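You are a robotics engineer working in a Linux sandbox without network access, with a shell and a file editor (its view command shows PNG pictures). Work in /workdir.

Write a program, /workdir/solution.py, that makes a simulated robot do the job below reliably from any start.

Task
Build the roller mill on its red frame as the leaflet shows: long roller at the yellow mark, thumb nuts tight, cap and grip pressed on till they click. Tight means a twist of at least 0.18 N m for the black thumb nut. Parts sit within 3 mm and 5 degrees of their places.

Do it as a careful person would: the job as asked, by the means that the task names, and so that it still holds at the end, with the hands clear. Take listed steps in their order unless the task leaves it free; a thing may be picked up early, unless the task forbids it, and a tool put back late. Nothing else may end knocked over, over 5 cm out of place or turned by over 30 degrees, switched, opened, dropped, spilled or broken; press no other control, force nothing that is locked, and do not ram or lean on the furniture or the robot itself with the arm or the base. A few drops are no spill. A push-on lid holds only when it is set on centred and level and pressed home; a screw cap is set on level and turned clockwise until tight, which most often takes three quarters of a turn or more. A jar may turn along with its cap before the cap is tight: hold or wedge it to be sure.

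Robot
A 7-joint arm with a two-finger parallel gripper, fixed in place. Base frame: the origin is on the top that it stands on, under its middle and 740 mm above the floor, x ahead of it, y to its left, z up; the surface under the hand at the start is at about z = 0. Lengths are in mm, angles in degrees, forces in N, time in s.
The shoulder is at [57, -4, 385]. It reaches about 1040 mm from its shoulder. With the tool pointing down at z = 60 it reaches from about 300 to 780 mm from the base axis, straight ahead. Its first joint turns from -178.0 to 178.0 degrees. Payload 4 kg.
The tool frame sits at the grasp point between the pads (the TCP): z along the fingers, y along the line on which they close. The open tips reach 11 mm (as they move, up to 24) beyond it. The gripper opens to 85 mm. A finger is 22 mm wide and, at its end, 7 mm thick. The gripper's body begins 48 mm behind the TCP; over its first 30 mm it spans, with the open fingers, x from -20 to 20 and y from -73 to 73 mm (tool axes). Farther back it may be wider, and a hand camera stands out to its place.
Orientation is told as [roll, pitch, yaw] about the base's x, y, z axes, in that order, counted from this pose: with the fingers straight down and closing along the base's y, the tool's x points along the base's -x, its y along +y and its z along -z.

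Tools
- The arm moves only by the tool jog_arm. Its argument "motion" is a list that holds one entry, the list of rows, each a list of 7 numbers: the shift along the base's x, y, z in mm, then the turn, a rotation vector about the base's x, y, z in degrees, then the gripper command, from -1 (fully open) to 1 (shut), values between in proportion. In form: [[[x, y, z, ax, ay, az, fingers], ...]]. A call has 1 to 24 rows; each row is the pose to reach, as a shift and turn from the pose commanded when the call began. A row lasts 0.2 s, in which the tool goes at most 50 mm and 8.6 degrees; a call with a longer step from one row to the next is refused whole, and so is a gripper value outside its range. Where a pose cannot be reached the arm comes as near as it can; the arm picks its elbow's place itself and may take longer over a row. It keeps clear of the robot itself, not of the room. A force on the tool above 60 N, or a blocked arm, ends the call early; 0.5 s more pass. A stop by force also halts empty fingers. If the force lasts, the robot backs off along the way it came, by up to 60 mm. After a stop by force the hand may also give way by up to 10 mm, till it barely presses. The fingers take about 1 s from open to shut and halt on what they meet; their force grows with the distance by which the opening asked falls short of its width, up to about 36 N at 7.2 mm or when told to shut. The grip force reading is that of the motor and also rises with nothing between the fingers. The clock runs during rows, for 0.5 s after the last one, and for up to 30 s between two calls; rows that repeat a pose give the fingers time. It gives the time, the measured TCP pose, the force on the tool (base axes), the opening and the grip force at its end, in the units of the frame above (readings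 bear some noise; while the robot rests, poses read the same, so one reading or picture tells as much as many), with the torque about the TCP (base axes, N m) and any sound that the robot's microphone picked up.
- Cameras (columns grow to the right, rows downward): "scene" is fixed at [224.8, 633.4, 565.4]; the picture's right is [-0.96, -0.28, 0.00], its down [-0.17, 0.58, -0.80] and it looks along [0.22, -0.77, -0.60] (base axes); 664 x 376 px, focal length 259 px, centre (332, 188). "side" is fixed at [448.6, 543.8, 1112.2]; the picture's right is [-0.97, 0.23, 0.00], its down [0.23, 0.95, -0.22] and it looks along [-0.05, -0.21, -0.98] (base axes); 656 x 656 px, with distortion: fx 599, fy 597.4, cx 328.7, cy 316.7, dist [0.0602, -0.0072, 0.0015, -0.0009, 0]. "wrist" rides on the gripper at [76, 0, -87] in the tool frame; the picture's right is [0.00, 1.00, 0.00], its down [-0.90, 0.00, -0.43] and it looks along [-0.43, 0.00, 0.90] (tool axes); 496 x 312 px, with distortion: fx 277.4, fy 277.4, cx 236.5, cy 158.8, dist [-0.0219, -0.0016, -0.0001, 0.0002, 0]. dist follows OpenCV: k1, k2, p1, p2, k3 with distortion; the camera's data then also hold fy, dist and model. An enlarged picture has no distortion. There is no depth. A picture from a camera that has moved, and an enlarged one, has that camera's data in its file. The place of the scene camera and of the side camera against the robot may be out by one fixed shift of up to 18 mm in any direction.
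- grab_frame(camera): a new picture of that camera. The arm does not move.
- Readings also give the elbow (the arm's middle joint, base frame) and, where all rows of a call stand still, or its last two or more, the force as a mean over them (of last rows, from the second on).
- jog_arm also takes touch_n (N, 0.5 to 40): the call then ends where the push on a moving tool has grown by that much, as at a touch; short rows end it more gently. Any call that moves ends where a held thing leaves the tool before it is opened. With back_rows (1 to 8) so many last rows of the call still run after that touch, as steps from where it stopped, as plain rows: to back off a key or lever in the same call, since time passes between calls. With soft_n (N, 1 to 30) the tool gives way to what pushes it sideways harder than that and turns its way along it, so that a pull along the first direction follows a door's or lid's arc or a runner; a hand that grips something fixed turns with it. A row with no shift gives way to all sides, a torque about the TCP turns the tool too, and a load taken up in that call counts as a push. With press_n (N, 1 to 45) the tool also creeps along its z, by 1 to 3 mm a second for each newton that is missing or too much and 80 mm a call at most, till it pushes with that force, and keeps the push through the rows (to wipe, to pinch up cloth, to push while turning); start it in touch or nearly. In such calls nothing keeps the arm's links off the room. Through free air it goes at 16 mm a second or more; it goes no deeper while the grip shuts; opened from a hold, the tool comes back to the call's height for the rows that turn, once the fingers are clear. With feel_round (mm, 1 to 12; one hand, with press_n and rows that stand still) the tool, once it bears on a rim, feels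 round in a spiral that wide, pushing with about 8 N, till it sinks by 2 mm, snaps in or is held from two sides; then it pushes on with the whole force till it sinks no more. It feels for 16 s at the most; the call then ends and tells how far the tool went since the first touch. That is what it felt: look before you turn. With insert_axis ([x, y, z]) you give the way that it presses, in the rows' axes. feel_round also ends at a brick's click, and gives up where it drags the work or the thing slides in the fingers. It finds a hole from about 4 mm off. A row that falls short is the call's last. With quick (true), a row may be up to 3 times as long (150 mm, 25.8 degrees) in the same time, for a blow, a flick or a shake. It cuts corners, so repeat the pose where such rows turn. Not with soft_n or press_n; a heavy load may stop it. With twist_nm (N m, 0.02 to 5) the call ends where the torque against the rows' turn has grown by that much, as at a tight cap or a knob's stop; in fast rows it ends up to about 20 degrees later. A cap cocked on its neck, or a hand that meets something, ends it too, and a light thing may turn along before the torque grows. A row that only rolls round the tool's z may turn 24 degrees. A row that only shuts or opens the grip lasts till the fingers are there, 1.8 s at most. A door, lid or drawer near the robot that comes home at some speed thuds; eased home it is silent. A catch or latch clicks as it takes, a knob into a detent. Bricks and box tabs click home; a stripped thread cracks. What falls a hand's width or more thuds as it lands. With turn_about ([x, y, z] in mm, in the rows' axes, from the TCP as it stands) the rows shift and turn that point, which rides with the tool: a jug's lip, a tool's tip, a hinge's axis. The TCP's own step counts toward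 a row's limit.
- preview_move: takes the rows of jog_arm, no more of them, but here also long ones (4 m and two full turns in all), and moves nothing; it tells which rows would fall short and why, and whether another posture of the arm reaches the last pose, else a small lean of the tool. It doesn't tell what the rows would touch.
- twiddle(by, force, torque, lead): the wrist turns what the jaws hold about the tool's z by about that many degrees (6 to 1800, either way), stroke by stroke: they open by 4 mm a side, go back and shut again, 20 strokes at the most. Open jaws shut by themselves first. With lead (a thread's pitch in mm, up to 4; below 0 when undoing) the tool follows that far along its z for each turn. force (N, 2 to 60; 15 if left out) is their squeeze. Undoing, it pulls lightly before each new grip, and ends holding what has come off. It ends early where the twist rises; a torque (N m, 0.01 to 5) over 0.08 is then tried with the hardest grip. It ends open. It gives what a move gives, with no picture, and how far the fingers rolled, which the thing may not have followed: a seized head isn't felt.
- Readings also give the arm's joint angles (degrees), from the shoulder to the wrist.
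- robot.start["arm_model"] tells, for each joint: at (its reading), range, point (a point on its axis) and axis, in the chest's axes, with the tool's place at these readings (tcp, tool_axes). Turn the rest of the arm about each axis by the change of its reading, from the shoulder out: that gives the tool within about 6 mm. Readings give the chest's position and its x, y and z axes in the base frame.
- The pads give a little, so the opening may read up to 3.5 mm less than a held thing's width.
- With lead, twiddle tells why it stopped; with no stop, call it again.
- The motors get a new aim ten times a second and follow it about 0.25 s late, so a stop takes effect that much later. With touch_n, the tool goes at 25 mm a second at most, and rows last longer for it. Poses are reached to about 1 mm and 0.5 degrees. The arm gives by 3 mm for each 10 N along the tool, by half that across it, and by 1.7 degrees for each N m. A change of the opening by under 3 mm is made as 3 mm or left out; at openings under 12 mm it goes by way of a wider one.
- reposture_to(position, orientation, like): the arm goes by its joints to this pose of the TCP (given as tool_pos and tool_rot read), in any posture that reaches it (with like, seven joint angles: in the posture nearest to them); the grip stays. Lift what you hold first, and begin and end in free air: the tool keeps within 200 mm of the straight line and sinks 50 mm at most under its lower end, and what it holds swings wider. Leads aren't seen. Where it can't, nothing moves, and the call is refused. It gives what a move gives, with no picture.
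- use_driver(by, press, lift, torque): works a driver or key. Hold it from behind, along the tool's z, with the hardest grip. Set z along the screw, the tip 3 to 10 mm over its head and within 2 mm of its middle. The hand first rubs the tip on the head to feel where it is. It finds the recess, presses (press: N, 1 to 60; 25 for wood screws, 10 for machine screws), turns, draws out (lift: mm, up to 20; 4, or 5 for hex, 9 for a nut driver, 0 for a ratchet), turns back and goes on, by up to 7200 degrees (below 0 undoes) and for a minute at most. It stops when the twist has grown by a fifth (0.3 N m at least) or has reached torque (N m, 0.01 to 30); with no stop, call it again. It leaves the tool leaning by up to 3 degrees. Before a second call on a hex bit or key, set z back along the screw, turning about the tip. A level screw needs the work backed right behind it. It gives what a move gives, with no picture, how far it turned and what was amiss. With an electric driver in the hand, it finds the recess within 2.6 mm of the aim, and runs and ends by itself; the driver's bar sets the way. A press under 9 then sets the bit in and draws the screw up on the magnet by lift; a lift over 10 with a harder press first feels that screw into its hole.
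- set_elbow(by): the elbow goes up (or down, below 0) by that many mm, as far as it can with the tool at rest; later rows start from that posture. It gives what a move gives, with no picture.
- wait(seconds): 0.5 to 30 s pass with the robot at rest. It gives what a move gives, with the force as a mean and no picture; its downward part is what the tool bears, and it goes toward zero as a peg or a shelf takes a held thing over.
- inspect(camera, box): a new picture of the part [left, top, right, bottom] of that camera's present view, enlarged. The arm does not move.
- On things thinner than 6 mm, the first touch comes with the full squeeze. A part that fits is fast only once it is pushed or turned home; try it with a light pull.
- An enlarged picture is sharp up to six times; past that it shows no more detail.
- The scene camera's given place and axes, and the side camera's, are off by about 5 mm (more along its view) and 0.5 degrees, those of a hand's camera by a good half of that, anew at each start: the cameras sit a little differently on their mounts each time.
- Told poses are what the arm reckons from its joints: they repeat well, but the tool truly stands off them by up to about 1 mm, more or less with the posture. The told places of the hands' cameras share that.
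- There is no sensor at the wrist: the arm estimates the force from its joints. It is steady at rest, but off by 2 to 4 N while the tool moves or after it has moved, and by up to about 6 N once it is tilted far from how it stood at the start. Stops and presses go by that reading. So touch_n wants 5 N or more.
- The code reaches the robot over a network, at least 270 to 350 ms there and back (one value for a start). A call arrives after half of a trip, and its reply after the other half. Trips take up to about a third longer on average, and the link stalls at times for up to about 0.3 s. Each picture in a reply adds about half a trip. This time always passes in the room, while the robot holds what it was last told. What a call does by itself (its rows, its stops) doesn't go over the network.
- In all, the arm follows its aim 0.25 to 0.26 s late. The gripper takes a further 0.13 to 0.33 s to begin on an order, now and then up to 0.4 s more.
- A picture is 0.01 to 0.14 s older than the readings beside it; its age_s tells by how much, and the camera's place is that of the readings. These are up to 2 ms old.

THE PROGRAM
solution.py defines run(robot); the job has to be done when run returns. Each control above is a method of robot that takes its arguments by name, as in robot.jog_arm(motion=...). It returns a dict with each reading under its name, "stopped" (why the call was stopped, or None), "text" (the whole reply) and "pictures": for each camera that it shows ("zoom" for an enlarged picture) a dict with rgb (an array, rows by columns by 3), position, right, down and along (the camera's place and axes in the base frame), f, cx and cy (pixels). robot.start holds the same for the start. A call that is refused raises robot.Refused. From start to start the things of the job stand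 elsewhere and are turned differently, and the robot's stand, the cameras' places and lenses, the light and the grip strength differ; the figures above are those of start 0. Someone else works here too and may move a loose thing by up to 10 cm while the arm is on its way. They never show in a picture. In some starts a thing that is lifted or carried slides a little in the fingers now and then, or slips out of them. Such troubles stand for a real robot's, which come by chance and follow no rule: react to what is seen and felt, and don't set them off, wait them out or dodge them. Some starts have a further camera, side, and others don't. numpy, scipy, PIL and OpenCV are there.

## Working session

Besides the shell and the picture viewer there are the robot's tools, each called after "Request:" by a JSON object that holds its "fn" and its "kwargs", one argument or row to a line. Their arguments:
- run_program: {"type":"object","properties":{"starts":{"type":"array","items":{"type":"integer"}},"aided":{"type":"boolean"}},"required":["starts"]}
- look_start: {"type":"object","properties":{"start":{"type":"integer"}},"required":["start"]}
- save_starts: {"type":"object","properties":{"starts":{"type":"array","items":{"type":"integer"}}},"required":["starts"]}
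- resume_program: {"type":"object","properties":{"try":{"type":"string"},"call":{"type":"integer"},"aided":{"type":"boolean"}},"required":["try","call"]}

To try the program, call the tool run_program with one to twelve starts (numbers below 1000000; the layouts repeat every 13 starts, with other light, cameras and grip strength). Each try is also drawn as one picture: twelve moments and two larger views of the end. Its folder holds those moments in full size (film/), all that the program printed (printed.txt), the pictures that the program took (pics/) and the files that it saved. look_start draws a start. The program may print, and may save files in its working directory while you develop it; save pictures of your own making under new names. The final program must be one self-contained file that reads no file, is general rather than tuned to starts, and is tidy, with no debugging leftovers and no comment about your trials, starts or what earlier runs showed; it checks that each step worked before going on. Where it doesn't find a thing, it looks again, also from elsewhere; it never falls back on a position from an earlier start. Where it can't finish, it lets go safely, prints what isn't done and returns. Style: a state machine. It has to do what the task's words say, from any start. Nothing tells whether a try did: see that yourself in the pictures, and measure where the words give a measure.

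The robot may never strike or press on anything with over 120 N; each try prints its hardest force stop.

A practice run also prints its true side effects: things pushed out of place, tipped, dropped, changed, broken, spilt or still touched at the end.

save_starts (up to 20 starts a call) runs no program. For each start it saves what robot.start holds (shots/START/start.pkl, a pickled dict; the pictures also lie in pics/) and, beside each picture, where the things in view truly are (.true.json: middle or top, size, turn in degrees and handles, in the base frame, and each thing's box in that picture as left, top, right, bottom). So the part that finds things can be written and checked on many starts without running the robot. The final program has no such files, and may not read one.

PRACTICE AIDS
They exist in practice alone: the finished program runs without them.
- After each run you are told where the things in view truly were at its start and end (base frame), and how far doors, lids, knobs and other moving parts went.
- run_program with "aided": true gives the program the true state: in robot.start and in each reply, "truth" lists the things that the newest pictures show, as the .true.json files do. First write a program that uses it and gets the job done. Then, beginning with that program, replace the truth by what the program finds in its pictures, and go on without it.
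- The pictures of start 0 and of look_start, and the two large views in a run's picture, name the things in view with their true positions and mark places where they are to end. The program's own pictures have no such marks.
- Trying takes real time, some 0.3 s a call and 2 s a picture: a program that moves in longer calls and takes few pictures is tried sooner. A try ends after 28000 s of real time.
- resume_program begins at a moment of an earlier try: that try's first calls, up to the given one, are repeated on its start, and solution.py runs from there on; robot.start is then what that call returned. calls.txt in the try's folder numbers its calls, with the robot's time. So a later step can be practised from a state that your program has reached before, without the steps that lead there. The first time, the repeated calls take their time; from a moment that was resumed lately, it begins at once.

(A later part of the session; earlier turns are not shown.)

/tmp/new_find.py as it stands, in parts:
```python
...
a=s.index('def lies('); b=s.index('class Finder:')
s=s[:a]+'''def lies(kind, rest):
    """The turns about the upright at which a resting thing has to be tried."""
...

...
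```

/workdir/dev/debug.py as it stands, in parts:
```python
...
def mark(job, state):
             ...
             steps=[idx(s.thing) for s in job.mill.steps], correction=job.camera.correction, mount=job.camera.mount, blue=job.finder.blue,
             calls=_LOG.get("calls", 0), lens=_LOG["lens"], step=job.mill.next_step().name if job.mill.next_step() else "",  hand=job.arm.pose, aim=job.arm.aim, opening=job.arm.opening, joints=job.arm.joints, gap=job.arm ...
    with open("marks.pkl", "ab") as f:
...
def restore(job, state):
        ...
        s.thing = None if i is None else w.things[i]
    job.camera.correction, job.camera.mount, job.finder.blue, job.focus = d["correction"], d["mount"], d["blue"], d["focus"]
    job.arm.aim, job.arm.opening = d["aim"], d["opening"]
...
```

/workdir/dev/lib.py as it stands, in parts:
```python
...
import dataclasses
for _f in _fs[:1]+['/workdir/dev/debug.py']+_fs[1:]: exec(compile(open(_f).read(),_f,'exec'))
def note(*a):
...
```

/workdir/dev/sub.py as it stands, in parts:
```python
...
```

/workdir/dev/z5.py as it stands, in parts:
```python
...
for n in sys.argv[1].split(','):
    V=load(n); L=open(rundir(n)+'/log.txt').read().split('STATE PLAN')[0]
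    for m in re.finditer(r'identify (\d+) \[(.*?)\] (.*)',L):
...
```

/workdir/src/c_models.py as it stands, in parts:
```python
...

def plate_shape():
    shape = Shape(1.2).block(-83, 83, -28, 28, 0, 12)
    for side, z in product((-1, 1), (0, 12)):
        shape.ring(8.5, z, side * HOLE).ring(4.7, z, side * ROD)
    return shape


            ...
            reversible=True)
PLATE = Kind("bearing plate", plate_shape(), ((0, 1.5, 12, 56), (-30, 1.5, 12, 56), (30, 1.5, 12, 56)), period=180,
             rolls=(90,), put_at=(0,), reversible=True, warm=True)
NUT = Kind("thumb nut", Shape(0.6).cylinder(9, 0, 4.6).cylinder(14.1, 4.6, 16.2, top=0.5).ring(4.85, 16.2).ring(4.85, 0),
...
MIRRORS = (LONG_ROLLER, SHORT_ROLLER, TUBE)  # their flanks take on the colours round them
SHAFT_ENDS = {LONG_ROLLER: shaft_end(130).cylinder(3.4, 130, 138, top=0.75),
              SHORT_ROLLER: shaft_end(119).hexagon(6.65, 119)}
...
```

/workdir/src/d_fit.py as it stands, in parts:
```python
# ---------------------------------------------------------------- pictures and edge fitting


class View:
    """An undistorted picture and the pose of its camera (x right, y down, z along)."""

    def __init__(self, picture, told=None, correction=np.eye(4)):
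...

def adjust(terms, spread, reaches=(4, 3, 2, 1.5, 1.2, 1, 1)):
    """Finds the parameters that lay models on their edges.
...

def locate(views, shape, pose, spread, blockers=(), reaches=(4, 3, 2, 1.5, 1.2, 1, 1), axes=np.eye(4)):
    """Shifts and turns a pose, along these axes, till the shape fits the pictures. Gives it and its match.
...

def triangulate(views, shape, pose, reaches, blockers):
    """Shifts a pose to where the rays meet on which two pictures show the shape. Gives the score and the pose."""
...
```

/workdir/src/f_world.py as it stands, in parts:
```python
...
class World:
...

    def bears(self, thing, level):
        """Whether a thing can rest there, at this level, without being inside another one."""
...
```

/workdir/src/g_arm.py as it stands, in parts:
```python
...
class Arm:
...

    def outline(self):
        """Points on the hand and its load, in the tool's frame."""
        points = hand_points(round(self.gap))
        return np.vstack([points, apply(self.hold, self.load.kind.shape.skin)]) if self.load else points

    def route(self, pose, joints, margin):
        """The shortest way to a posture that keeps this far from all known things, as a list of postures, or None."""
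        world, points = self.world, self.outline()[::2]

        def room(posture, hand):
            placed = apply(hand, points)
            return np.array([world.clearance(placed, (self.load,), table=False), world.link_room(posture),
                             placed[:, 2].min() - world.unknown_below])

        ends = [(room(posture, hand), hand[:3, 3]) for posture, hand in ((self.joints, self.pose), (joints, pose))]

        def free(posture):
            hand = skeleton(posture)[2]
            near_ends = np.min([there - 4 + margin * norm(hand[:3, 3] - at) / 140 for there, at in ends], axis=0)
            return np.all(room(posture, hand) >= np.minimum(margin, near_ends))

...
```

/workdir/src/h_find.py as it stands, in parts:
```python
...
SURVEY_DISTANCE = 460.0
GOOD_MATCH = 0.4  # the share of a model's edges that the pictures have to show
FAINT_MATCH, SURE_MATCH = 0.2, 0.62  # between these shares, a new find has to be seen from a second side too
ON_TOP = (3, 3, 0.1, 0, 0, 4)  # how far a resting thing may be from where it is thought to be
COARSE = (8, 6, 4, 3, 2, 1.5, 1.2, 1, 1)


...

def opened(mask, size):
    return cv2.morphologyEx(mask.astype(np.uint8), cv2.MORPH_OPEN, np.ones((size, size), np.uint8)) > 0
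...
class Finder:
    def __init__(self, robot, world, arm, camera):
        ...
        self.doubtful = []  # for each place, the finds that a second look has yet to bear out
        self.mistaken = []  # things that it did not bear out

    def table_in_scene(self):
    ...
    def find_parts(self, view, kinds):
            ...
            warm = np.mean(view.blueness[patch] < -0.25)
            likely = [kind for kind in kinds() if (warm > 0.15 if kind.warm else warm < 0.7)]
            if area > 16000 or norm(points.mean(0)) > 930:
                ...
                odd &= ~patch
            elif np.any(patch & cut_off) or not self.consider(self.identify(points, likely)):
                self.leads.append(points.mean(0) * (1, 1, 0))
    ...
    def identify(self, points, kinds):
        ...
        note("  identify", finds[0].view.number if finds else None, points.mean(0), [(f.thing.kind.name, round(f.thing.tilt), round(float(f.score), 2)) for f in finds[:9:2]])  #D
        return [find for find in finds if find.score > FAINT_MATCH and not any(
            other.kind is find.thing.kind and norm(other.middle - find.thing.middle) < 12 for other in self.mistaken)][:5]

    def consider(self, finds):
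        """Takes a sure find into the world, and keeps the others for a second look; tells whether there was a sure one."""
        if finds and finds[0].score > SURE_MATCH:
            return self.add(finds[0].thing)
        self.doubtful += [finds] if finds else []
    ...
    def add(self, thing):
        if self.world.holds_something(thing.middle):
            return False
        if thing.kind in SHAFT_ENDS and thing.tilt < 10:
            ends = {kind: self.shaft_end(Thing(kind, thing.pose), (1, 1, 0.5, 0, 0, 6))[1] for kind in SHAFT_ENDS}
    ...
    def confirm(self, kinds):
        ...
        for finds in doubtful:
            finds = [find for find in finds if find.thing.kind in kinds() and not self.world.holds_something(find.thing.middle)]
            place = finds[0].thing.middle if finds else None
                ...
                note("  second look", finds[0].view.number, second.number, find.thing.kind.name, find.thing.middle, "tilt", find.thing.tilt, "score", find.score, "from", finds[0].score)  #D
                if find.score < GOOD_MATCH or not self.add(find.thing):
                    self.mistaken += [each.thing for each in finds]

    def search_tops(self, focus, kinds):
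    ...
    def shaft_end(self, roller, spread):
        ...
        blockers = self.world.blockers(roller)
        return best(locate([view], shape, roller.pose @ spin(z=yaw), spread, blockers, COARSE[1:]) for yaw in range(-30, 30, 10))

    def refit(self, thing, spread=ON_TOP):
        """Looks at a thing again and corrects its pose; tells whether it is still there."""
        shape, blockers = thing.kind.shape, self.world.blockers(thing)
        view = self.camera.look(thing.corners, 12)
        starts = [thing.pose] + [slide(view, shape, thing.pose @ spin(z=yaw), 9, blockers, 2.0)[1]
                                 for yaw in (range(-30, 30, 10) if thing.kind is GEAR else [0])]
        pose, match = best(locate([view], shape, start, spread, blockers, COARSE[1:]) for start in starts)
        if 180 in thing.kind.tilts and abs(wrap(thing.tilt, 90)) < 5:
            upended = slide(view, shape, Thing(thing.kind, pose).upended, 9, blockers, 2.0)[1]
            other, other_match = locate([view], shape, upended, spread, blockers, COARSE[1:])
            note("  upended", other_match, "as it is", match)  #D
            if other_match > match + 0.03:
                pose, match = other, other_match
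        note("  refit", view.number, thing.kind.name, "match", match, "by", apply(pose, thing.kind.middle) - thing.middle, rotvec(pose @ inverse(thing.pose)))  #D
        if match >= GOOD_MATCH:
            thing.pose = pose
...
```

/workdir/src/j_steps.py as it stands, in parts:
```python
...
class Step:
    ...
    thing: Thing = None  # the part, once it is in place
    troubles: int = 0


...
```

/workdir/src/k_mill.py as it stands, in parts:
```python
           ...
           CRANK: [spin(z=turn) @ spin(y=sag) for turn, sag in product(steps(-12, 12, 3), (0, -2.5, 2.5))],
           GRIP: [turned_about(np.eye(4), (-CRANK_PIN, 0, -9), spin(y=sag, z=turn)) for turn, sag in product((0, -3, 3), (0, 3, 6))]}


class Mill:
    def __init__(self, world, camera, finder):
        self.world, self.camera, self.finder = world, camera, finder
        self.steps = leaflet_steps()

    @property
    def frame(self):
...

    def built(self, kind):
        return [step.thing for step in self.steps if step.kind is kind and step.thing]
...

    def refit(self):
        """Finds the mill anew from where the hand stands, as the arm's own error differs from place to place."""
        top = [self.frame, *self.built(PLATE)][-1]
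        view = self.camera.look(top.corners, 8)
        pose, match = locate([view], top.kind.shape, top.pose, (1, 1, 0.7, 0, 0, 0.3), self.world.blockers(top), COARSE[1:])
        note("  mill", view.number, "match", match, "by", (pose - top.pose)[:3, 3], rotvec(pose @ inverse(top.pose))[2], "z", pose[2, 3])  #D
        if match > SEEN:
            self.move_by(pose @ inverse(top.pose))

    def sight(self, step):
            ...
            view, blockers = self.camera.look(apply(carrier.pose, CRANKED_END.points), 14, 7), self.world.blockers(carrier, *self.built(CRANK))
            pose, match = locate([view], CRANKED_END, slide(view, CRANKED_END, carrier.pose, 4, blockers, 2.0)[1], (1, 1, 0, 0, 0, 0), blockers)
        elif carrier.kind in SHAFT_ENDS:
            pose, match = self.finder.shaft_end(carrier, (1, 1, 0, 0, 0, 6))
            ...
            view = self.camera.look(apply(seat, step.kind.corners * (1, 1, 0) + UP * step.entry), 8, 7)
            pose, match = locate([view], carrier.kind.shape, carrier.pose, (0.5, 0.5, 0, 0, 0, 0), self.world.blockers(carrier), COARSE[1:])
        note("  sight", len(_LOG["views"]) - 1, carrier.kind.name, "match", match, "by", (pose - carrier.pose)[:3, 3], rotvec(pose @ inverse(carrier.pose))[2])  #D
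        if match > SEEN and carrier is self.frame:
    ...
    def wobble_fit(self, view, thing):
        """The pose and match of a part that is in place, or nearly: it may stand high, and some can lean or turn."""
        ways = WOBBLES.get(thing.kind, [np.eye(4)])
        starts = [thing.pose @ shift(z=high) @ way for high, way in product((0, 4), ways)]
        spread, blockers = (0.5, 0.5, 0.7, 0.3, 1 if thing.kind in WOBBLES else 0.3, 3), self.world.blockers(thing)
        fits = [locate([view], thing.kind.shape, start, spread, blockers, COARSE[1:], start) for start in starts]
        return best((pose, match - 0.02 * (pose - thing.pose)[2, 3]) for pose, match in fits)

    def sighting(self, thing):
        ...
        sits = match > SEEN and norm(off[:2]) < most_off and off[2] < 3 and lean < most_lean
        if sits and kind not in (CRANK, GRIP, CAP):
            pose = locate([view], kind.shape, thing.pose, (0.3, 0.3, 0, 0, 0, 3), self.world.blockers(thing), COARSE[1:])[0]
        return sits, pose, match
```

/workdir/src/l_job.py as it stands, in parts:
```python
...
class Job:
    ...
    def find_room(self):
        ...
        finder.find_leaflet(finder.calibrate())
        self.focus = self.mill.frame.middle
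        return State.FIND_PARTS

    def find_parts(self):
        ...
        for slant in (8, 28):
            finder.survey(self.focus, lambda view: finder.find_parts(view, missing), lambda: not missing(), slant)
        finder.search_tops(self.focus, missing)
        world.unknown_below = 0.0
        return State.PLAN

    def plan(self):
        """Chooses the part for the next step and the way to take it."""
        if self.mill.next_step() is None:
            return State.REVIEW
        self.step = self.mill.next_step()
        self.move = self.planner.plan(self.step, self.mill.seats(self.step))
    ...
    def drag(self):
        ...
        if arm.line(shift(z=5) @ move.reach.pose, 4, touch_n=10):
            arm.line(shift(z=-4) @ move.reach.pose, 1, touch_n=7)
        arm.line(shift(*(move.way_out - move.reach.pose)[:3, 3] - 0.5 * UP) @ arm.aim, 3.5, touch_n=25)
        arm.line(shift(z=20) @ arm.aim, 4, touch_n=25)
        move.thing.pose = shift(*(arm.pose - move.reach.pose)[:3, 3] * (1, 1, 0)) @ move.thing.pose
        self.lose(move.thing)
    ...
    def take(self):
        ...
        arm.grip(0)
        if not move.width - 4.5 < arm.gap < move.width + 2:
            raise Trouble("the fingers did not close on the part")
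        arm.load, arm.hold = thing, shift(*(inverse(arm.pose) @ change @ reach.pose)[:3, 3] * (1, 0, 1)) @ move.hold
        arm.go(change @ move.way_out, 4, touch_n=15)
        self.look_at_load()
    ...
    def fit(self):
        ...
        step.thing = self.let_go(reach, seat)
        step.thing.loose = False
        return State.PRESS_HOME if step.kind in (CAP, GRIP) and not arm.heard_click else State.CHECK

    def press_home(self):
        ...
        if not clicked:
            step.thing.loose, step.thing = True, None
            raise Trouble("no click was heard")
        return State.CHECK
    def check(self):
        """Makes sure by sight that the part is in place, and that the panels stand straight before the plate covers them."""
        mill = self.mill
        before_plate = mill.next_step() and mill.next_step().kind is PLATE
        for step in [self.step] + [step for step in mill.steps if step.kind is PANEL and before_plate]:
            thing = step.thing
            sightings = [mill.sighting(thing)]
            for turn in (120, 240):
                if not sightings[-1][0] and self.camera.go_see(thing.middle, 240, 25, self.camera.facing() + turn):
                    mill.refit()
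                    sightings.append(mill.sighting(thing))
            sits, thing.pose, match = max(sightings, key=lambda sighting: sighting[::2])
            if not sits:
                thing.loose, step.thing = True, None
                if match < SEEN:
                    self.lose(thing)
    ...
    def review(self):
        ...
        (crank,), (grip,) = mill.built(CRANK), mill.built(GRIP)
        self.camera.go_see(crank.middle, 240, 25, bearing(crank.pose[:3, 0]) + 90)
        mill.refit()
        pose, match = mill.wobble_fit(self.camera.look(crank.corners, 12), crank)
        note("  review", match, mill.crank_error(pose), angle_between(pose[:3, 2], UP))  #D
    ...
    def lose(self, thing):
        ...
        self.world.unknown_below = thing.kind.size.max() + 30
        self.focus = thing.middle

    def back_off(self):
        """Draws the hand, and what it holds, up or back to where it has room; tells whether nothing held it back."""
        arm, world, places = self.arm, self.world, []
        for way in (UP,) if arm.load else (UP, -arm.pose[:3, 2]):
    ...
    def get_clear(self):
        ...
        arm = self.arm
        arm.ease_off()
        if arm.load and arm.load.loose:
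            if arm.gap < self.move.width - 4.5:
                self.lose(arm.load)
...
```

```bash
cd /workdir && cat > /tmp/e1.py <<'EOF'
exec(open('dev/sub.py').read())
sub('c_', ('''def plate_shape():
    shape = Shape(1.2).block(-83, 83, -28, 28, 0, 12)
    for side, z in product((-1, 1), (0, 12)):
        shape.ring(8.5, z, side * HOLE).ring(4.7, z, side * ROD)
    return shape
''','''def with_plate(shape, foot):
    for side, z in product((-1, 1), (foot, foot + 12)):
        shape.ring(8.5, z, side * HOLE).ring(4.7, z, side * ROD)
    return shape.block(-83, 83, -28, 28, foot, foot + 12)
'''),
('PLATE = Kind("bearing plate", plate_shape(), ((0, 1.5, 12, 56), (-30, 1.5, 12, 56), (30, 1.5, 12, 56)), period=180,\n             rolls',
 'PLATE = Kind("bearing plate", with_plate(Shape(1.2), 0), ((0, 1.5, 12, 56), (-30, 1.5, 12, 56), (30, 1.5, 12, 56)),\n             period=180, rolls'),
('SHAFT_ENDS = {','PLATED_FRAME = with_plate(frame_shape(), 104)\nSHAFT_ENDS = {'))

sub('d_', ('''def triangulate(''','''def locate_near(view, shape, pose, spread, blockers):
    """Locates a shape; where it does not fit well, also from where it slides to within a few millimetres."""
    fits = [locate([view], shape, pose, spread, blockers, COARSE[1:])]
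    if fits[0][1] < CLEAR_MATCH:
        fits.append(locate([view], shape, slide(view, shape, pose, 4, blockers, 2.0)[1], spread, blockers, COARSE[1:]))
    return best(fits)


def triangulate('''),
('''# ---------------------------------------------------------------- pictures and edge fitting

''','''# ---------------------------------------------------------------- pictures and edge fitting

COARSE = (8, 6, 4, 3, 2, 1.5, 1.2, 1, 1)  # how far from a model's edges, in pixels, those of a picture are sought in turn
GOOD_MATCH, CLEAR_MATCH = 0.4, 0.5  # shares of a model's edges that the pictures show

'''),
('def adjust(terms, spread, reaches=(4, 3, 2, 1.5, 1.2, 1, 1)):','def adjust(terms, spread, reaches=COARSE[2:]):'),
('blockers=(), reaches=(4, 3, 2, 1.5, 1.2, 1, 1), axes','blockers=(), reaches=COARSE[2:], axes'))

sub('f_', ('''    def bears(self''','''    def collides(self, thing):
        """Whether a thing would be inside another one."""
        skin = apply(thing.pose, thing.kind.shape.skin)
        return self.holds_something(thing.middle) or any(
            other.kind.shape.distance(apply(inverse(other.pose), skin)).min() < -3 for other in self.loose())

    def bears(self'''))

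sub('h_', ('''GOOD_MATCH = 0.4  # the share of a model's edges that the pictures have to show
''',''),
('COARSE = (8, 6, 4, 3, 2, 1.5, 1.2, 1, 1)\n',''),
('''        self.mistaken = []  # things that it did not bear out
''','''        self.likely = []  # finds that it left in some doubt: they count only where nothing better turns up
        self.mistaken = []  # things that it did not bear out
'''),
('''            likely = [kind for kind in kinds() if (warm''','''            coloured = [kind for kind in kinds() if (warm'''),
('self.identify(points, likely)','self.identify(points, coloured)'),
('''        return [find for find in finds if find.score > FAINT_MATCH and not any(
            other.kind is find.thing.kind and norm(other.middle - find.thing.middle) < 12 for other in self.mistaken)][:5]
''','''        return [find for find in finds if find.score > FAINT_MATCH and not any(same(find.thing, other) for other in self.mistaken)][:5]
'''),
('''def opened(mask''','''def same(a, b):
    return a.kind is b.kind and norm(a.middle - b.middle) < 12 and abs(a.tilt - b.tilt) < 20


def opened(mask'''),
('''        """Takes a sure find into the world, and keeps the others for a second look; tells whether there was a sure one."""
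        if finds and finds[0].score > SURE_MATCH:
''','''        """Takes in a sure find that stands free, and keeps the others for a second look; tells whether it took one in."""
        if finds and finds[0].score > SURE_MATCH and self.world.clearance(finds[0].thing.corners, enough=8, table=False) >= 8:
'''),
('''        if self.world.holds_something(thing.middle):
            return False
        if thing.kind in SHAFT''','''        if self.world.collides(thing):
            return False
        if thing.kind in SHAFT'''),
('''            finds = [find for find in finds if find.thing.kind in kinds() and not self.world.holds_something(find.thing.middle)]''',
'''            finds = [find for find in finds if find.thing.kind in kinds() and not self.world.collides(find.thing)]'''),
('''                if find.score < GOOD_MATCH or not self.add(find.thing):
                    self.mistaken += [each.thing for each in finds]
''','''                if find.score < CLEAR_MATCH or not self.add(find.thing):
                    self.mistaken += [each.thing for each in finds]
                    self.likely += [find] if find.score > GOOD_MATCH else []

    def take_in_likely(self, kinds):
        likely, self.likely = ranked(self.likely), []
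        for find in likely:
            if find.thing.kind in kinds():
                self.add(find.thing)
'''),
('''        return best(locate([view], shape, roller.pose @ spin(z=yaw), spread, blockers, COARSE[1:]) for yaw in range(-30, 30, 10))''',
'''        return best(locate_near(view, shape, roller.pose @ spin(z=yaw), spread, blockers) for yaw in range(-30, 30, 10))'''))

sub('j_', ('''    troubles: int = 0
''','''    checked: bool = False  # whether it is known to sit there
    troubles: int = 0
'''))

sub('k_', ('''
class Mill:''','''TILTS = [spin(*lean * heading(a)) for lean, a in product((5, 10, 15, 20), range(0, 360, 30))]  # of a part that was struck


class Mill:'''),
('''(0, 3, 6))]}

TILTS''','''(0, 3, 6))]}
TILTS'''),
('''        self.steps = leaflet_steps()
''','''        self.steps = leaflet_steps()
        self.home = None  # the frame's pose as the calibration found it
'''),
('''    def built(self, kind):''','''    def unchecked(self):
        return [step for step in self.steps if step.thing and not step.checked and self.carrier(step)]

    def doubt(self, *kinds):
        """Has these parts checked again, if the plate does not hold them yet."""
        for step in self.steps:
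            step.checked &= step.kind not in kinds or bool(self.built(PLATE))

    def undo(self, step):
        """Takes a step's part for a loose one again; what rides on it is checked once it is back."""
        step.thing.loose, step.thing = True, None
        for other in self.steps:
            other.checked &= other.carrier is not step

    def built(self, kind):'''),
('''    def refit(self):
        """Finds the mill anew from where the hand stands, as the arm's own error differs from place to place."""
        top = [self.frame, *self.built(PLATE)][-1]
        view = self.camera.look(top.corners, 8)
        pose, match = locate([view], top.kind.shape, top.pose, (1, 1, 0.7, 0, 0, 0.3), self.world.blockers(top), COARSE[1:])
        note("  mill", view.number, "match", match, "by", (pose - top.pose)[:3, 3], rotvec(pose @ inverse(top.pose))[2], "z", pose[2, 3])  #D
        if match > SEEN:
            self.move_by(pose @ inverse(top.pose))
''','''    def outline(self):
        """The shape of the frame, with the plate once that is on, and the things that may hide it."""
        plates = self.built(PLATE)
        return PLATED_FRAME if plates else FRAME.shape, self.world.blockers(self.frame, *plates)

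    def refit(self):
        """Finds the mill anew from where the hand stands, as the arm's own error differs from place to place."""
        view, (shape, blockers) = self.camera.look([self.frame, *self.built(PLATE)][-1].corners, 8), self.outline()
        pose, match = locate([view], shape, self.home, (1, 1, 0.7, 0, 0, 0.3), blockers, COARSE)
        note("  mill", view.number, "match", match, "off home", (pose - self.home)[:3, 3], rotvec(pose @ inverse(self.home))[2])  #D
        if match > SEEN:
            self.move_by(pose @ inverse(self.frame.pose))

    def go_see(self, point, facing=None):
        """Takes the camera close to a point of the mill; tells whether it got there."""
        there = self.camera.go_see(point, 240, 25, facing)
        if there:
            self.refit()
        return there
'''),
('''            pose, match = locate([view], CRANKED_END, slide(view, CRANKED_END, carrier.pose, 4, blockers, 2.0)[1], (1, 1, 0, 0, 0, 0), blockers)
''','''            pose, match = locate_near(view, CRANKED_END, carrier.pose, (1, 1, 0, 0, 0, 0), blockers)
'''),
('''            pose, match = locate([view], carrier.kind.shape, carrier.pose, (0.5, 0.5, 0, 0, 0, 0), self.world.blockers(carrier), COARSE[1:])
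''','''            shape, blockers = self.outline() if carrier is self.frame else (carrier.kind.shape, self.world.blockers(carrier))
            pose, match = locate([view], shape, carrier.pose, (0.5, 0.5, 0, 0, 0, 0), blockers, COARSE[1:])
'''),
('''        ways = WOBBLES.get(thing.kind, [np.eye(4)])
        starts = [thing.pose @ shift(z=high) @ way for high, way in product((0, 4), ways)]
        spread, blockers = (0.5, 0.5, 0.7, 0.3, 1 if thing.kind in WOBBLES else 0.3, 3), self.world.blockers(thing)
        fits = [locate([view], thing.kind.shape, start, spread, blockers, COARSE[1:], start) for start in starts]
        return best((pose, match - 0.02 * (pose - thing.pose)[2, 3]) for pose, match in fits)
''','''        shape, blockers = thing.kind.shape, self.world.blockers(thing)

        def best_of(starts, spread):
            fits = (locate([view], shape, start, spread, blockers, COARSE[1:], start) for start in starts)
            return best((pose, match - 0.02 * (pose - thing.pose)[2, 3]) for pose, match in fits)

        starts = [thing.pose @ shift(z=high) @ way for high, way in product((0, 4), WOBBLES.get(thing.kind, [np.eye(4)]))]
        fit = best_of(starts, (0.5, 0.5, 0.7, 0.3, 1 if thing.kind in WOBBLES else 0.3, 3))
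        if fit[1] < GOOD_MATCH:
            starts = [slide(view, shape, thing.pose, 4, blockers, 2.0)[1]] + [thing.pose @ tilt for tilt in TILTS if thing.kind in SHAFT_ENDS]
            fit = best([fit, best_of(starts, (0.7, 0.7, 0.7, 1, 1, 3))])
        return fit
'''),
('''        if sits and kind not in (CRANK, GRIP, CAP):
            pose = locate([view], kind.shape, thing.pose, (0.3, 0.3, 0, 0, 0, 3), self.world.blockers(thing), COARSE[1:])[0]
        return sits, pose, match
''','''        if sits and kind not in (CRANK, GRIP, CAP):
            spread = np.multiply((0.3, 0.3, 0, 0, 0, 3), kind is not PLATE)
            pose = locate([view], kind.shape, thing.pose, spread, self.world.blockers(thing), COARSE[1:])[0]
        return sits, pose, match

    def search_seat(self, step):
        """Looks whether a missing part has fallen onto its own place. If it has slid all the way down, it may stay there."""
        seat, kind = self.seats(step)[0], step.kind
        if self.go_see(apply(seat, UP * step.entry / 2)):
            view = self.camera.look(apply(seat, np.vstack([kind.corners, kind.corners + UP * step.entry])), 10)
            starts = [seat @ shift(z=high) @ spin(z=turn) for high, turn in product(steps(0, step.entry, 3), lies(kind, seat))]
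            pose, match = best(locate([view], kind.shape, start, (0.7, 0.7, 1.5, 2, 2, 4), self.world.blockers(), COARSE) for start in starts)
            note("  seat search", view.number, match, (pose - seat)[:3, 3])  #D
            if match > CLEAR_MATCH:
                self.world.things.append(Thing(kind, pose))
                if apart(pose, nearest(self.seats(step), pose)) < 3 and kind in (BUSH, PANEL, WASHER, TUBE, PLATE):
                    step.thing, step.checked = self.world.things[-1], False
                    step.thing.pose, step.thing.loose = nearest(self.seats(step), pose), False
'''))

sub('l_', ('''        self.focus = self.mill.frame.middle
''','''        self.focus, self.mill.home = self.mill.frame.middle, self.mill.frame.pose
'''),
('''            finder.survey(self.focus, lambda view: finder.find_parts(view, missing), lambda: not missing(), slant)
        finder.search_tops(self.focus, missing)
''','''            finder.survey(self.focus, lambda view: finder.find_parts(view, missing), lambda: not missing(), slant)
            if self.step.kind in missing() and self.step.troubles and not self.step.thing:
                self.mill.search_seat(self.step)
            finder.take_in_likely(missing)
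        finder.search_tops(self.focus, missing)
        finder.take_in_likely(missing)
'''),
('''        if self.mill.next_step() is None:
            return State.REVIEW
''','''        if self.mill.unchecked():
            self.mill.go_see(self.mill.unchecked()[0].thing.middle)
            return State.CHECK
        if self.mill.next_step() is None:
            return State.REVIEW
'''),
('''            arm.line(shift(z=-4) @ move.reach.pose, 1, touch_n=7)
        arm.line(shift(*(move.way_out - move.reach.pose)[:3, 3] - 0.5 * UP) @ arm.aim, 3.5, touch_n=25)
        arm.line(shift(z=20) @ arm.aim, 4, touch_n=25)
''','''            arm.line(shift(z=-min(12, lowest_tip(move.reach.pose, 0) - 2)) @ move.reach.pose, 1, touch_n=6)
        arm.line(shift(*(move.way_out - move.reach.pose)[:3, 3]) @ arm.aim, 3.5, press_n=TOUCH, insert_axis=[0, 0, -1])
        arm.line(shift(z=20) @ arm.pose @ inverse(arm.aim) @ arm.aim, 4)
'''),
('''        if not move.width - 4.5 < arm.gap < move.width + 2:
            raise''','''        if not move.width - 4.5 < arm.gap < move.width + 2:
            self.finder.mistaken.append(thing)
            self.lose(thing)
            raise'''),
('''        step.thing.loose = False
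        return State.PRESS_HOME''','''        step.thing.loose, step.checked = False, step.kind is NUT
        if mill.next_step() and mill.next_step().kind is PLATE:
            mill.doubt(PANEL)
        return State.PRESS_HOME'''),
('''            step.thing.loose, step.thing = True, None
            raise Trouble("no click''','''            self.mill.undo(step)
            raise Trouble("no click'''),
('''        """Makes sure by sight that the part is in place, and that the panels stand straight before the plate covers them."""
        mill = self.mill
        before_plate = mill.next_step() and mill.next_step().kind is PLATE
        for step in [self.step] + [step for step in mill.steps if step.kind is PANEL and before_plate]:
            thing = step.thing
            sightings = [mill.sighting(thing)]
            for turn in (120, 240):
                if not sightings[-1][0] and self.camera.go_see(thing.middle, 240, 25, self.camera.facing() + turn):
                    mill.refit()
                    sightings.append(mill.sighting(thing))
            sits, thing.pose, match = max(sightings, key=lambda sighting: sighting[::2])
            if not sits:
                thing.loose, step.thing = True, None
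''','''        """Makes sure by sight that the parts are in place, from other sides too if they don't seem to be."""
        mill = self.mill
        for step in reversed(mill.unchecked()):
            thing = step.thing
            sightings = [mill.sighting(thing)]
            for turn in (120, 240):
                if not sightings[-1][0] and mill.go_see(thing.middle, self.camera.facing() + turn):
                    sightings.append(mill.sighting(thing))
            step.checked, thing.pose, match = max(sightings, key=lambda sighting: sighting[::2])
            if not step.checked:
                mill.undo(step)
'''),
('''        self.camera.go_see(crank.middle, 240, 25, bearing(crank.pose[:3, 0]) + 90)
        mill.refit()
''','''        mill.go_see(crank.middle, bearing(crank.pose[:3, 0]) + 90)
'''),
('''        self.focus = thing.middle

''','''        self.focus = thing.middle
        if norm((thing.middle - self.mill.frame.middle)[:2]) < 250:
            self.mill.doubt(PANEL, LONG_ROLLER, SHORT_ROLLER)

'''))
s=open('dev/debug.py').read()
s=s.replace("gap=job.arm.gap, focus=job.focus)","gap=job.arm.gap, focus=job.focus,\n             home=job.mill.home, checked=[s.checked for s in job.mill.steps])")
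s=s.replace('''    job.camera.correction, job.camera.mount''','''    for s, c in zip(job.mill.steps, d.get("checked", [True] * 99)):
        s.checked = c
    job.mill.home = d.get("home", job.mill.frame.pose if job.mill.frame else None)
    job.camera.correction, job.camera.mount''')
open('dev/debug.py','w').write(s)
EOF
python /tmp/e1.py && sed -n '/^def apart/,/^def steps/p' src/a_geometry.py && cat dev/lib.py
```

```text
def apart(a, b):
    """How far two poses differ, with a degree counted as a millimetre."""
    return max(norm((a - b)[:3, 3]), norm(rotvec(a @ inverse(b))))


def nearest(poses, pose):
    return min(poses, key=lambda each: norm(rotvec(each @ inverse(pose))) + norm((each - pose)[:2, 3]))


def steps(low, high, step):
import os,sys,glob,pickle
os.environ.setdefault('OMP_NUM_THREADS','1')
sys.path.insert(0,'/workdir/dev')
from mont import mont
_fs=sorted(glob.glob('/workdir/src/[a-z]_*.py'))
import dataclasses
for _f in _fs[:1]+['/workdir/dev/debug.py']+_fs[1:]: exec(compile(open(_f).read(),_f,'exec'))
def note(*a):
    if os.environ.get('V'): print(*[round(float(x),2) if isinstance(x,(float,np.floating)) else x for x in a])
def keep(*a): pass
KINDS={k.name:k for k in list(globals().values()) if isinstance(k,Kind)}
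def rundir(n): return sorted(glob.glob(f"/workdir/runs/{int(str(n).split(chr(95))[0]):03d}_start{str(n).split(chr(95))[1] if chr(95) in str(n) else chr(42)}"))[0]
def load(n):
    out=[]
    with open(rundir(n)+'/views.pkl','rb') as f:
        while True:
            try: d=pickle.load(f)
            except EOFError: break
            t=d['told']
            v=View(dict(rgb=cv2.imdecode(d['png'],1),right=t[:3,0],down=t[:3,1],along=t[:3,2],position=t[:3,3],f=d['f'],cx=d['c'][0]+.5,cy=d['c'][1]+.5),None,inverse(t)@d['pose'])
            v.hand=[(fingers(round(d['gap'],1)),d['hand'])]; v.d=d; v.number=len(out); out.append(v)
    return out
def world_of(v):
    w=World(); w.things=[Thing(KINDS[n],p,l) for n,p,l in v.d['state']]; w.unknown_below=v.d.get('below',290); w.add_table(v.d.get('table',np.array([[-263,-173,0],[829,-173,0],[829,420,0],[-263,420,0.]]))); return w
def bgr(v): return np.clip(v.rgb,0,255).astype(np.uint8)[...,::-1].copy()
def draw(view,shape,T,sc=1,im=None,col=(0,255,0),blockers=()):
    if im is None: im=cv2.resize(bgr(view),None,fx=sc,fy=sc,interpolation=cv2.INTER_CUBIC)
    _,px,_=seen_edges(view,shape,inverse(view.pose)@T,blockers)
    for u,v in px: cv2.circle(im,(int(((u+.5)*sc-.5)*16),int(((v+.5)*sc-.5)*16)),6,col,-1,cv2.LINE_AA,4)
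    return im
def label(im,t): cv2.putText(im,str(t),(3,14),0,0.5,(0,255,255),1); return im

class FakeRobot:
    class Refused(Exception): pass
    def __init__(s,start): s.start=start
def fake(v,start=0):
    rb=FakeRobot(pickle.load(open(f'/workdir/shots/{start}/start.pkl','rb'))); w=world_of(v); arm=Arm(rb,w); cam=Camera(rb,arm)
    arm.pose=arm.aim=v.d['hand']; arm.gap=v.d['gap']; arm.joints=v.d.get('joints',postures(arm.pose[None],0)[0][0]); cam.correction=inverse(v.told)@v.pose
    return rb,w,arm,cam
```

```bash
cd /workdir && cat > /tmp/e2.py <<'EOF'
exec(open('dev/sub.py').read())
sub('l_', ('''        arm.line(shift(z=20) @ arm.pose @ inverse(arm.aim) @ arm.aim, 4)
''','''        arm.ease_off()
        arm.line(shift(z=20) @ arm.aim, 4, touch_n=25)
'''),('for step in reversed(mill.unchecked()):','for step in mill.unchecked():'))
EOF
python /tmp/e2.py
cat > dev/z7.py <<'EOF'
exec(open('dev/lib.py').read())
for name in sys.argv[1].split(','):
    V=load(name); nums=[int(l.split()[2]) for l in open(rundir(name)+'/log.txt') if '  mill ' in l]
    home=next(p for v in V if v.d['below']==0 for n,p,l in v.d['state'] if n=='frame'); out=[]
    for k in nums:
        v=V[k]; w=world_of(v); fr=w.one(FRAME); pl=[t for t in w.all(PLATE) if not t.loose]
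        pose,m=locate([v],PLATED_FRAME if pl else FRAME.shape,home,(1,1,0.7,0,0,0.3),w.blockers(fr,*pl),COARSE)
        out.append(f"{'P' if pl else ''}{m:.2f}"+str((pose-home)[:3,3].round(1)).replace(' ',',').replace(',,',',').replace(',,',','))
    print(name,' '.join(out))
EOF
export OMP_NUM_THREADS=1; python dev/z7.py 31_38,31_18,31_27 & (python dev/p1.py 31_26,31_16,31_18,31_20,31_22,31_34 > /tmp/p1a.txt 2>&1) ; wait; cat /tmp/p1a.txt
```

```text
31_38 0.79[,0.3,-0.,-0.2] 0.86[,0.4,0.1,-0.3] 0.77[,0.3,-0.1,0.,] 0.78[-0.2,0.1,-0.1] 0.76[,0.5,-0.1,-0.1] 0.79[,0.6,-0.3,-0.2] 0.80[,0.4,-0.2,-0.2] 0.80[,0.2,-0.,-0.1] 0.81[0.4,0.2,0.2] 0.83[,0.4,-0.2,-0.1] 0.83[,0.6,0.3,-0.2] 0.78[,0.3,-0.1,0.,] 0.81[-0.3,0.4,-0.2] 0.00[,0.,0.,-0.] P0.76[0.4,0.,0.8] P0.77[-0.6,-0.4,-0.2] P0.70[-0.6,-0.7,-0.6] P0.63[-0.3,-0.2,0.1] P0.69[-0.4,-0.9,-0.3] P0.69[-0.7,-0.3,-0.5] P0.69[-0.5,-0.7,-0.5] P0.68[-0.5,-0.8,-0.5] P0.67[-0.7,-0.6,-0.6] P0.69[-0.5,-1.,-0.4] P0.68[-0.4,-0.5,-0.5] P0.67[-0.4,-0.5,-0.5]
31_18 0.78[,0.2,-0.4,-0.1] 0.83[,0.2,-0.3,-0.2] 0.75[,0.2,-0.5,0.,] 0.79[-0.1,-0.4,-0.1] 0.70[,0.1,-0.,-0.2] 0.74[,0.3,-0.,-0.3] 0.86[,0.3,-0.3,-0.2] 0.73[,0.1,-0.,0.1] 0.72[,0.3,-0.3,0.1] 0.78[,0.6,-0.1,0.,] 0.80[,0.5,-0.2,-0.1] 0.71[,0.3,-0.3,0.1] 0.79[,0.1,-0.3,-0.2] 0.93[-0.1,-0.1,0.,] P0.66[-0.1,0.5,0.4] P0.72[-0.5,-0.,-0.3] P0.71[-0.6,-0.4,-0.4] P0.69[,0.3,-0.2,0.2] P0.72[-0.2,0.1,0.5] P0.88[-0.1,-0.5,-0.5] P0.60[-0.,-0.3,-0.3] P0.61[,0.1,-0.,-0.5] P0.74[0.7,0.,0.2] P0.76[,0.3,-0.6,0.2]
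31_27 0.80[0.2,0.,0.2] 0.84[0.3,0.1,0.1] 0.80[-0.1,0.2,0.1] 0.79[-0.3,0.3,-0.1] 0.79[0.,0.5,0.,] 0.78[-0.3,0.4,0.1] 0.81[,0.1,-0.1,-0.2] 0.81[,0.1,0.2,-0.3] 0.80[-0.,-0.3,-0.3] 0.81[,0.1,-0.1,-0.2] 0.00[,0.,0.,-0.] P0.81[-0.4,0.2,0.1] P0.85[,0.4,0.1,-0.1] P0.72[-0.5,-0.2,0.1] P0.88[-0.5,0.1,0.2] P0.74[-0.2,0.5,-0.2] P0.94[,0.3,-0.,0.1] P0.86[-0.6,-0.1,-0.7] P0.70[-0.5,-0.1,-0.4] P0.78[-0.,0.2,-0.1] P0.80[-0.4,0.1,-0.2]
Still running in the background as job /tmp/bash_jobs.1000/59ebc993a4ea (pid 7821).
```

```bash
cd /workdir && cat /tmp/p1a.txt; cat build.sh; cat > dev/drop.py <<'EOF'


# practice only: lets go of the load at random, to exercise the recovery
_travel = Arm.travel
_RNG = []


def _dropping(self, pose, joints):
    if not _RNG:
        _RNG.append(np.random.default_rng(int(abs(self.robot.start["pictures"]["wrist"]["position"][0] * 1000 + _LOG["lens"]["f"] * 1000))))
    if self.load and _RNG[0].random() < 0.17 and norm((pose - self.pose)[:3, 3]) > 30:
        route = self.route(pose, joints, FREE_AIR - 4)
        if route:
            share = _RNG[0].random() * (len(route) - 1)
            k = int(share)
            for q in route[1:k + 1] + [route[k] + (share - k) * (route[k + 1] - route[k])]:
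                self.swing_to(skeleton(q)[2], q)
            note("HARNESS DROP", self.load.kind.name, self.load.middle)
            self.opening = self.gap + 8
            self.robot.jog_arm(motion=[[[0, 0, 0, 0, 0, 0, float(np.clip(1 - 2 * self.opening / WIDE_OPEN, -1, 1))]] * 2])
            self.grip(0)
            raise Trouble("dropped by the harness")
    return _travel(self, pose, joints)


Arm.travel = _dropping
EOF
ps aux | grep p1.py | head -3
```

```text
== start 26
upper bush on the short  bush [415.  63.   9.] 180 stage lean 52 -> 38 drop 4 wary 1 18s legs 1 3
upper bush on the short  bush [507.  53.  10.] 73 stage lean 20 -> 52 drop 0 wary 1 3s legs 2 2
gear on the long roller DRAG [617. 126.  20.] 90 [-40.   -69.28   0.  ] 37s 2
gear on the long roller  gear [577.  57.  20.] 90 stage lean 0 -> 30 drop 0 wary 1 7s legs 1 2
gear on the long roller  gear [247. 340.  22.] 60 stage lean 15 -> 45 drop 0 wary 1 2s legs 2 2
gear on the short roller gear [623. 115.  20.] 90 stage lean 30 -> 60 drop 0 wary 1 0s legs 1 3
crank                    crank [-126.  186.   18.] 0 stage lean 8 -> 8 drop 0 wary 3 15s legs 4(4s) 4
grip                     grip [ 76. 291.  11.] 90 stage lean 15 -> 15 drop 0 wary 1 11s legs 1 1
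grip                     grip [247. 340.  11.] 90 stage lean 30 -> 60 drop 0 wary 1 2s legs 2 2
cap                      cap [380. 233.   7.] 0 stage lean 15 -> 15 drop 0 wary 1 3s legs 2 1
== start 16
long roller DRAG [706. 184.  69.] 0 [-80.   0.   0.] 161s 2
gear on the short roller gear [699. 156.  14.] 130 stage lean 48 -> 23 drop 0 wary 1 6s legs 1 3
gear on the short roller gear [582. 145.  22.] 60  lean 52 -> 7 drop 0 wary 0 0s legs 3 3
grip                     grip [114. 228.  11.] 90 stage lean 38 -> 38 drop 0 wary 1 8s legs 2 2
grip                     grip [144. 395.  11.] 90 stage lean 38 -> 52 drop 0 wary 1 0s legs 3 3(2s)
== start 18
bearing plate            bearin [218. 152.   6.] 0  lean 30 -> 30 drop 0 wary 0 0s legs 1 2
upper bush on the short  bush [ 813. -151.    9.] 0  lean 15 -> 15 drop 4 wary 1 5s legs 1 1
gear on the long roller  gear [ 472. -293.   20.] 90 stage lean 30 -> 60 drop 0 wary 1 0s legs 2 2
gear on the short roller gear [ 579. -373.   20.] 90 stage lean 8 -> 22 drop 0 wary 1 10s legs 1 2
gear on the short roller gear [171. 384.  22.] 60 stage lean 22 -> 38 drop 0 wary 1 1s legs NOROUTE(5s) NOROUTE(4s)
grip                     grip [367. 278.  11.] 90 stage lean 37 -> 52 drop 0 wary 1 0s legs 1 3
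== start 20
bush at the other side   bush [774. 460.   9.] 0  lean 23 -> 23 drop 4 wary 1 1s legs 2 2
upper bush on the long r bush [365. 373.   9.] 180 stage lean 52 -> 38 drop 4 wary 1 7s legs 2 3
upper bush on the long r bush [582. 145.  10.] 73 stage lean 20 -> 52 drop 1 wary 1 1s legs 2 2
upper bush on the short roller DRAG [537. 294.   9.] 180 [-40.    69.28   0.  ] 4s 2
upper bush on the short  bush [497. 363.   9.] 180 stage lean 60 -> 30 drop 4 wary 1 6s legs 3 2
upper bush on the short  bush [582. 145.  10.] 73  lean 50 -> 23 drop 4 wary 1 2s legs 3 3
gear on the short roller DRAG [696. 141.  10.] 180 [  0. -25.   0.] 12s 1
gear on the short roller DRAG [696. 116.  10.] 180 [-21.65  12.5    0.  ] 6s 1
gear on the short roller DRAG [674. 128.  10.] 180 [ 21.65 -12.5    0.  ] 5s 1
gear on the short roller DRAG [696. 116.  10.] 180 [-21.65  12.5    0.  ] 6s 1
grip                     grip [-128.  350.   11.] 90 stage lean 8 -> 8 drop 0 wary 1 6s legs 1 1
grip                     grip [ 58. 416.  11.] 90 stage lean 52 -> 38 drop 0 wary 1 0s legs 3 3
== start 22
short roller NONE [521.  34.  16.] 35.4
bearing plate            bearin [230. -15.   6.] 0  lean 30 -> 30 drop 0 wary 0 0s legs 2 2
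crank DRAG [507.  35.  30.] 102 [ 43.3 -25.    0. ] 9s 2
crank DRAG [550.  10.  30.] 102 [ 77.27 -20.71   0.  ] 25s 1
crank                    crank [627. -11.  30.] 102 stage lean 49 -> 52 drop 0 wary 2 2s legs 2 3(2s)
grip                     grip [ 16. 311.  11.] 90 stage lean 45 -> 45 drop 0 wary 1 0s legs 1 3
== start 34
upper bush on the short  bush [797. 339.   9.] 0  lean 15 -> 15 drop 4 wary 1 2s legs 1 1
crank                    crank [278.  90.  18.] 0  lean 22 -> 23 drop 0 wary 0 4s legs 1 2
grip                     grip [-11. 243.  11.] 90 stage lean 23 -> 23 drop 0 wary 1 7s legs 1 2
grip                     grip [375. 388.  11.] 90 stage lean 38 -> 52 drop 0 wary 1 0s legs 2 3(2s)
#!/bin/bash
# build.sh [final | extra.py ...]
cd /workdir
if [ "$1" = final ]; then cat src/[a-z]_*.py | grep -v '#D$' > solution.py
else cat src/a_*.py dev/debug.py src/[b-z]_*.py "$@" > solution.py; fi
python -m py_compile solution.py && wc -l solution.py
agent     7958  0.0  0.0   4320  2668 ?        S    05:30   0:00 grep p1.py
```

```bash
cd /workdir && grep -h "  plan\|^\[[0-9]*\] found" runs/031_start16/log.txt | cut -c1-110 | head -40
```

```text
[86] found gear [456.35 162.12   9.93] 0.0
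[93] found thumb nut [217.   458.39   8.04] 0.0
[107] found bush [358.68 435.83   8.99] 0.0
[120] found bush [492.6  363.19   9.18] 0.0
[128] found thumb nut [192.74 360.53   8.08] 0.0
[140] found cap [267.64 390.83   6.64] 0.0
[166] found short roller [589.95 124.44  59.55] 0.0
[191] found crank [115.03 458.41  17.86] 0.0
[226] found bearing plate [261.71 138.4    6.2 ] 0.0
[237] found grip [114.13 227.71  10.89] 90.0
[247] found gear [699.22 156.26  13.77] 130.0
[258] found long roller [705.85 184.28  69.05] 0.0
[284] found bush [507.25 492.65   9.15] 0.0
[461] found bush [487.68 257.73  22.88] 0.0
[464]   plan bush [487.68 257.73  22.88] tilt 0.0 lean 0.0 direct Care(wary=6, room=0.8, air=18.0, drops=(0, 1
[500]   plan bush [492.6  363.19   9.18] tilt 0.0 lean 0.0 direct Care(wary=6, room=0.8, air=18.0, drops=(0, 1
[528]   plan cheek panel [689.57 282.38  64.65] tilt 0.0 lean 0.0 direct Care(wary=6, room=0.8, air=18.0, drop
[551]   plan cheek panel [739.16 275.96  64.65] tilt 0.0 lean 7.5 direct Care(wary=6, room=0.8, air=18.0, drop
[582]   plan cheek panel [347.46 269.57  66.72] tilt 3.32 lean 4.18 direct Care(wary=6, room=0.8, air=18.0, dr
[911]   plan long roller [705.85 184.28  69.05] tilt 0.0 lean 20.0 direct Care(wary=0.0, room=0.8, air=7, drop
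[932] found long roller [784.65 164.71  16.2 ] 90.0
[938]   plan long roller [784.65 164.71  16.2 ] tilt 90.0 lean 0.0 stage Care(wary=6, room=0.8, air=18.0, drop
[968] found long roller [449.55 403.76  16.27] 90.0
[968]   plan long roller [449.55 403.76  16.27] tilt 90.0 lean 60.0 direct Care(wary=6, room=0.8, air=18.0, dr
[1019]   plan short roller [589.95 124.44  59.55] tilt 0.0 lean 0.0 direct Care(wary=6, room=0.8, air=18.0, dr
[1044]   plan washer [692.32 342.53  38.8 ] tilt 0.0 lean 0.0 direct Care(wary=6, room=0.8, air=18.0, drops=(0
[1067]   plan washer [699.38 397.07  38.8 ] tilt 0.0 lean 7.5 direct Care(wary=6, room=0.8, air=18.0, drops=(0
[1089]   plan spacer tube [746.86 335.46  65.  ] tilt 0.0 lean 7.5 direct Care(wary=6, room=0.8, air=18.0, dro
[1115]   plan spacer tube [753.93 390.01  65.  ] tilt 0.0 lean 15.0 direct Care(wary=6, room=0.8, air=18.0, dr
[1152]   plan bearing plate [261.71 138.4    6.2 ] tilt 0.0 lean 15.0 direct Care(wary=6, room=0.8, air=18.0, 
[1180]   plan bush [358.68 435.83   8.99] tilt 0.0 lean 0.0 direct Care(wary=6, room=0.8, air=18.0, drops=(0, 
[1186] found bush [319.72 483.79   9.07] 0.0
[1187]   plan bush [319.72 483.79   9.07] tilt 0.0 lean 0.0 direct Care(wary=6, room=0.8, air=18.0, drops=(0, 
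[1215]   plan bush [507.25 492.65   9.15] tilt 0.0 lean 0.0 direct Care(wary=6, room=0.8, air=18.0, drops=(0, 
[1235]   plan thumb nut [192.74 360.53   8.08] tilt 0.0 lean 0.0 direct Care(wary=6, room=0.8, air=18.0, drops
[1248] found thumb nut [192.08 359.21   8.05] 0.0
[1249]   plan thumb nut [192.08 359.21   8.05] tilt 0.0 lean 0.0 direct Care(wary=6, room=0.8, air=18.0, drops
[1280] found thumb nut [-166.05  359.76   14.11] 90.0
[1280]   plan thumb nut [217.   458.39   8.04] tilt 0.0 lean 0.0 direct Care(wary=6, room=0.8, air=18.0, drops
[1389]   plan thumb nut [-166.05  359.76   14.11] tilt 90.0 lean 20.0 direct Care(wary=0.0, room=0.8, air=7, d
```

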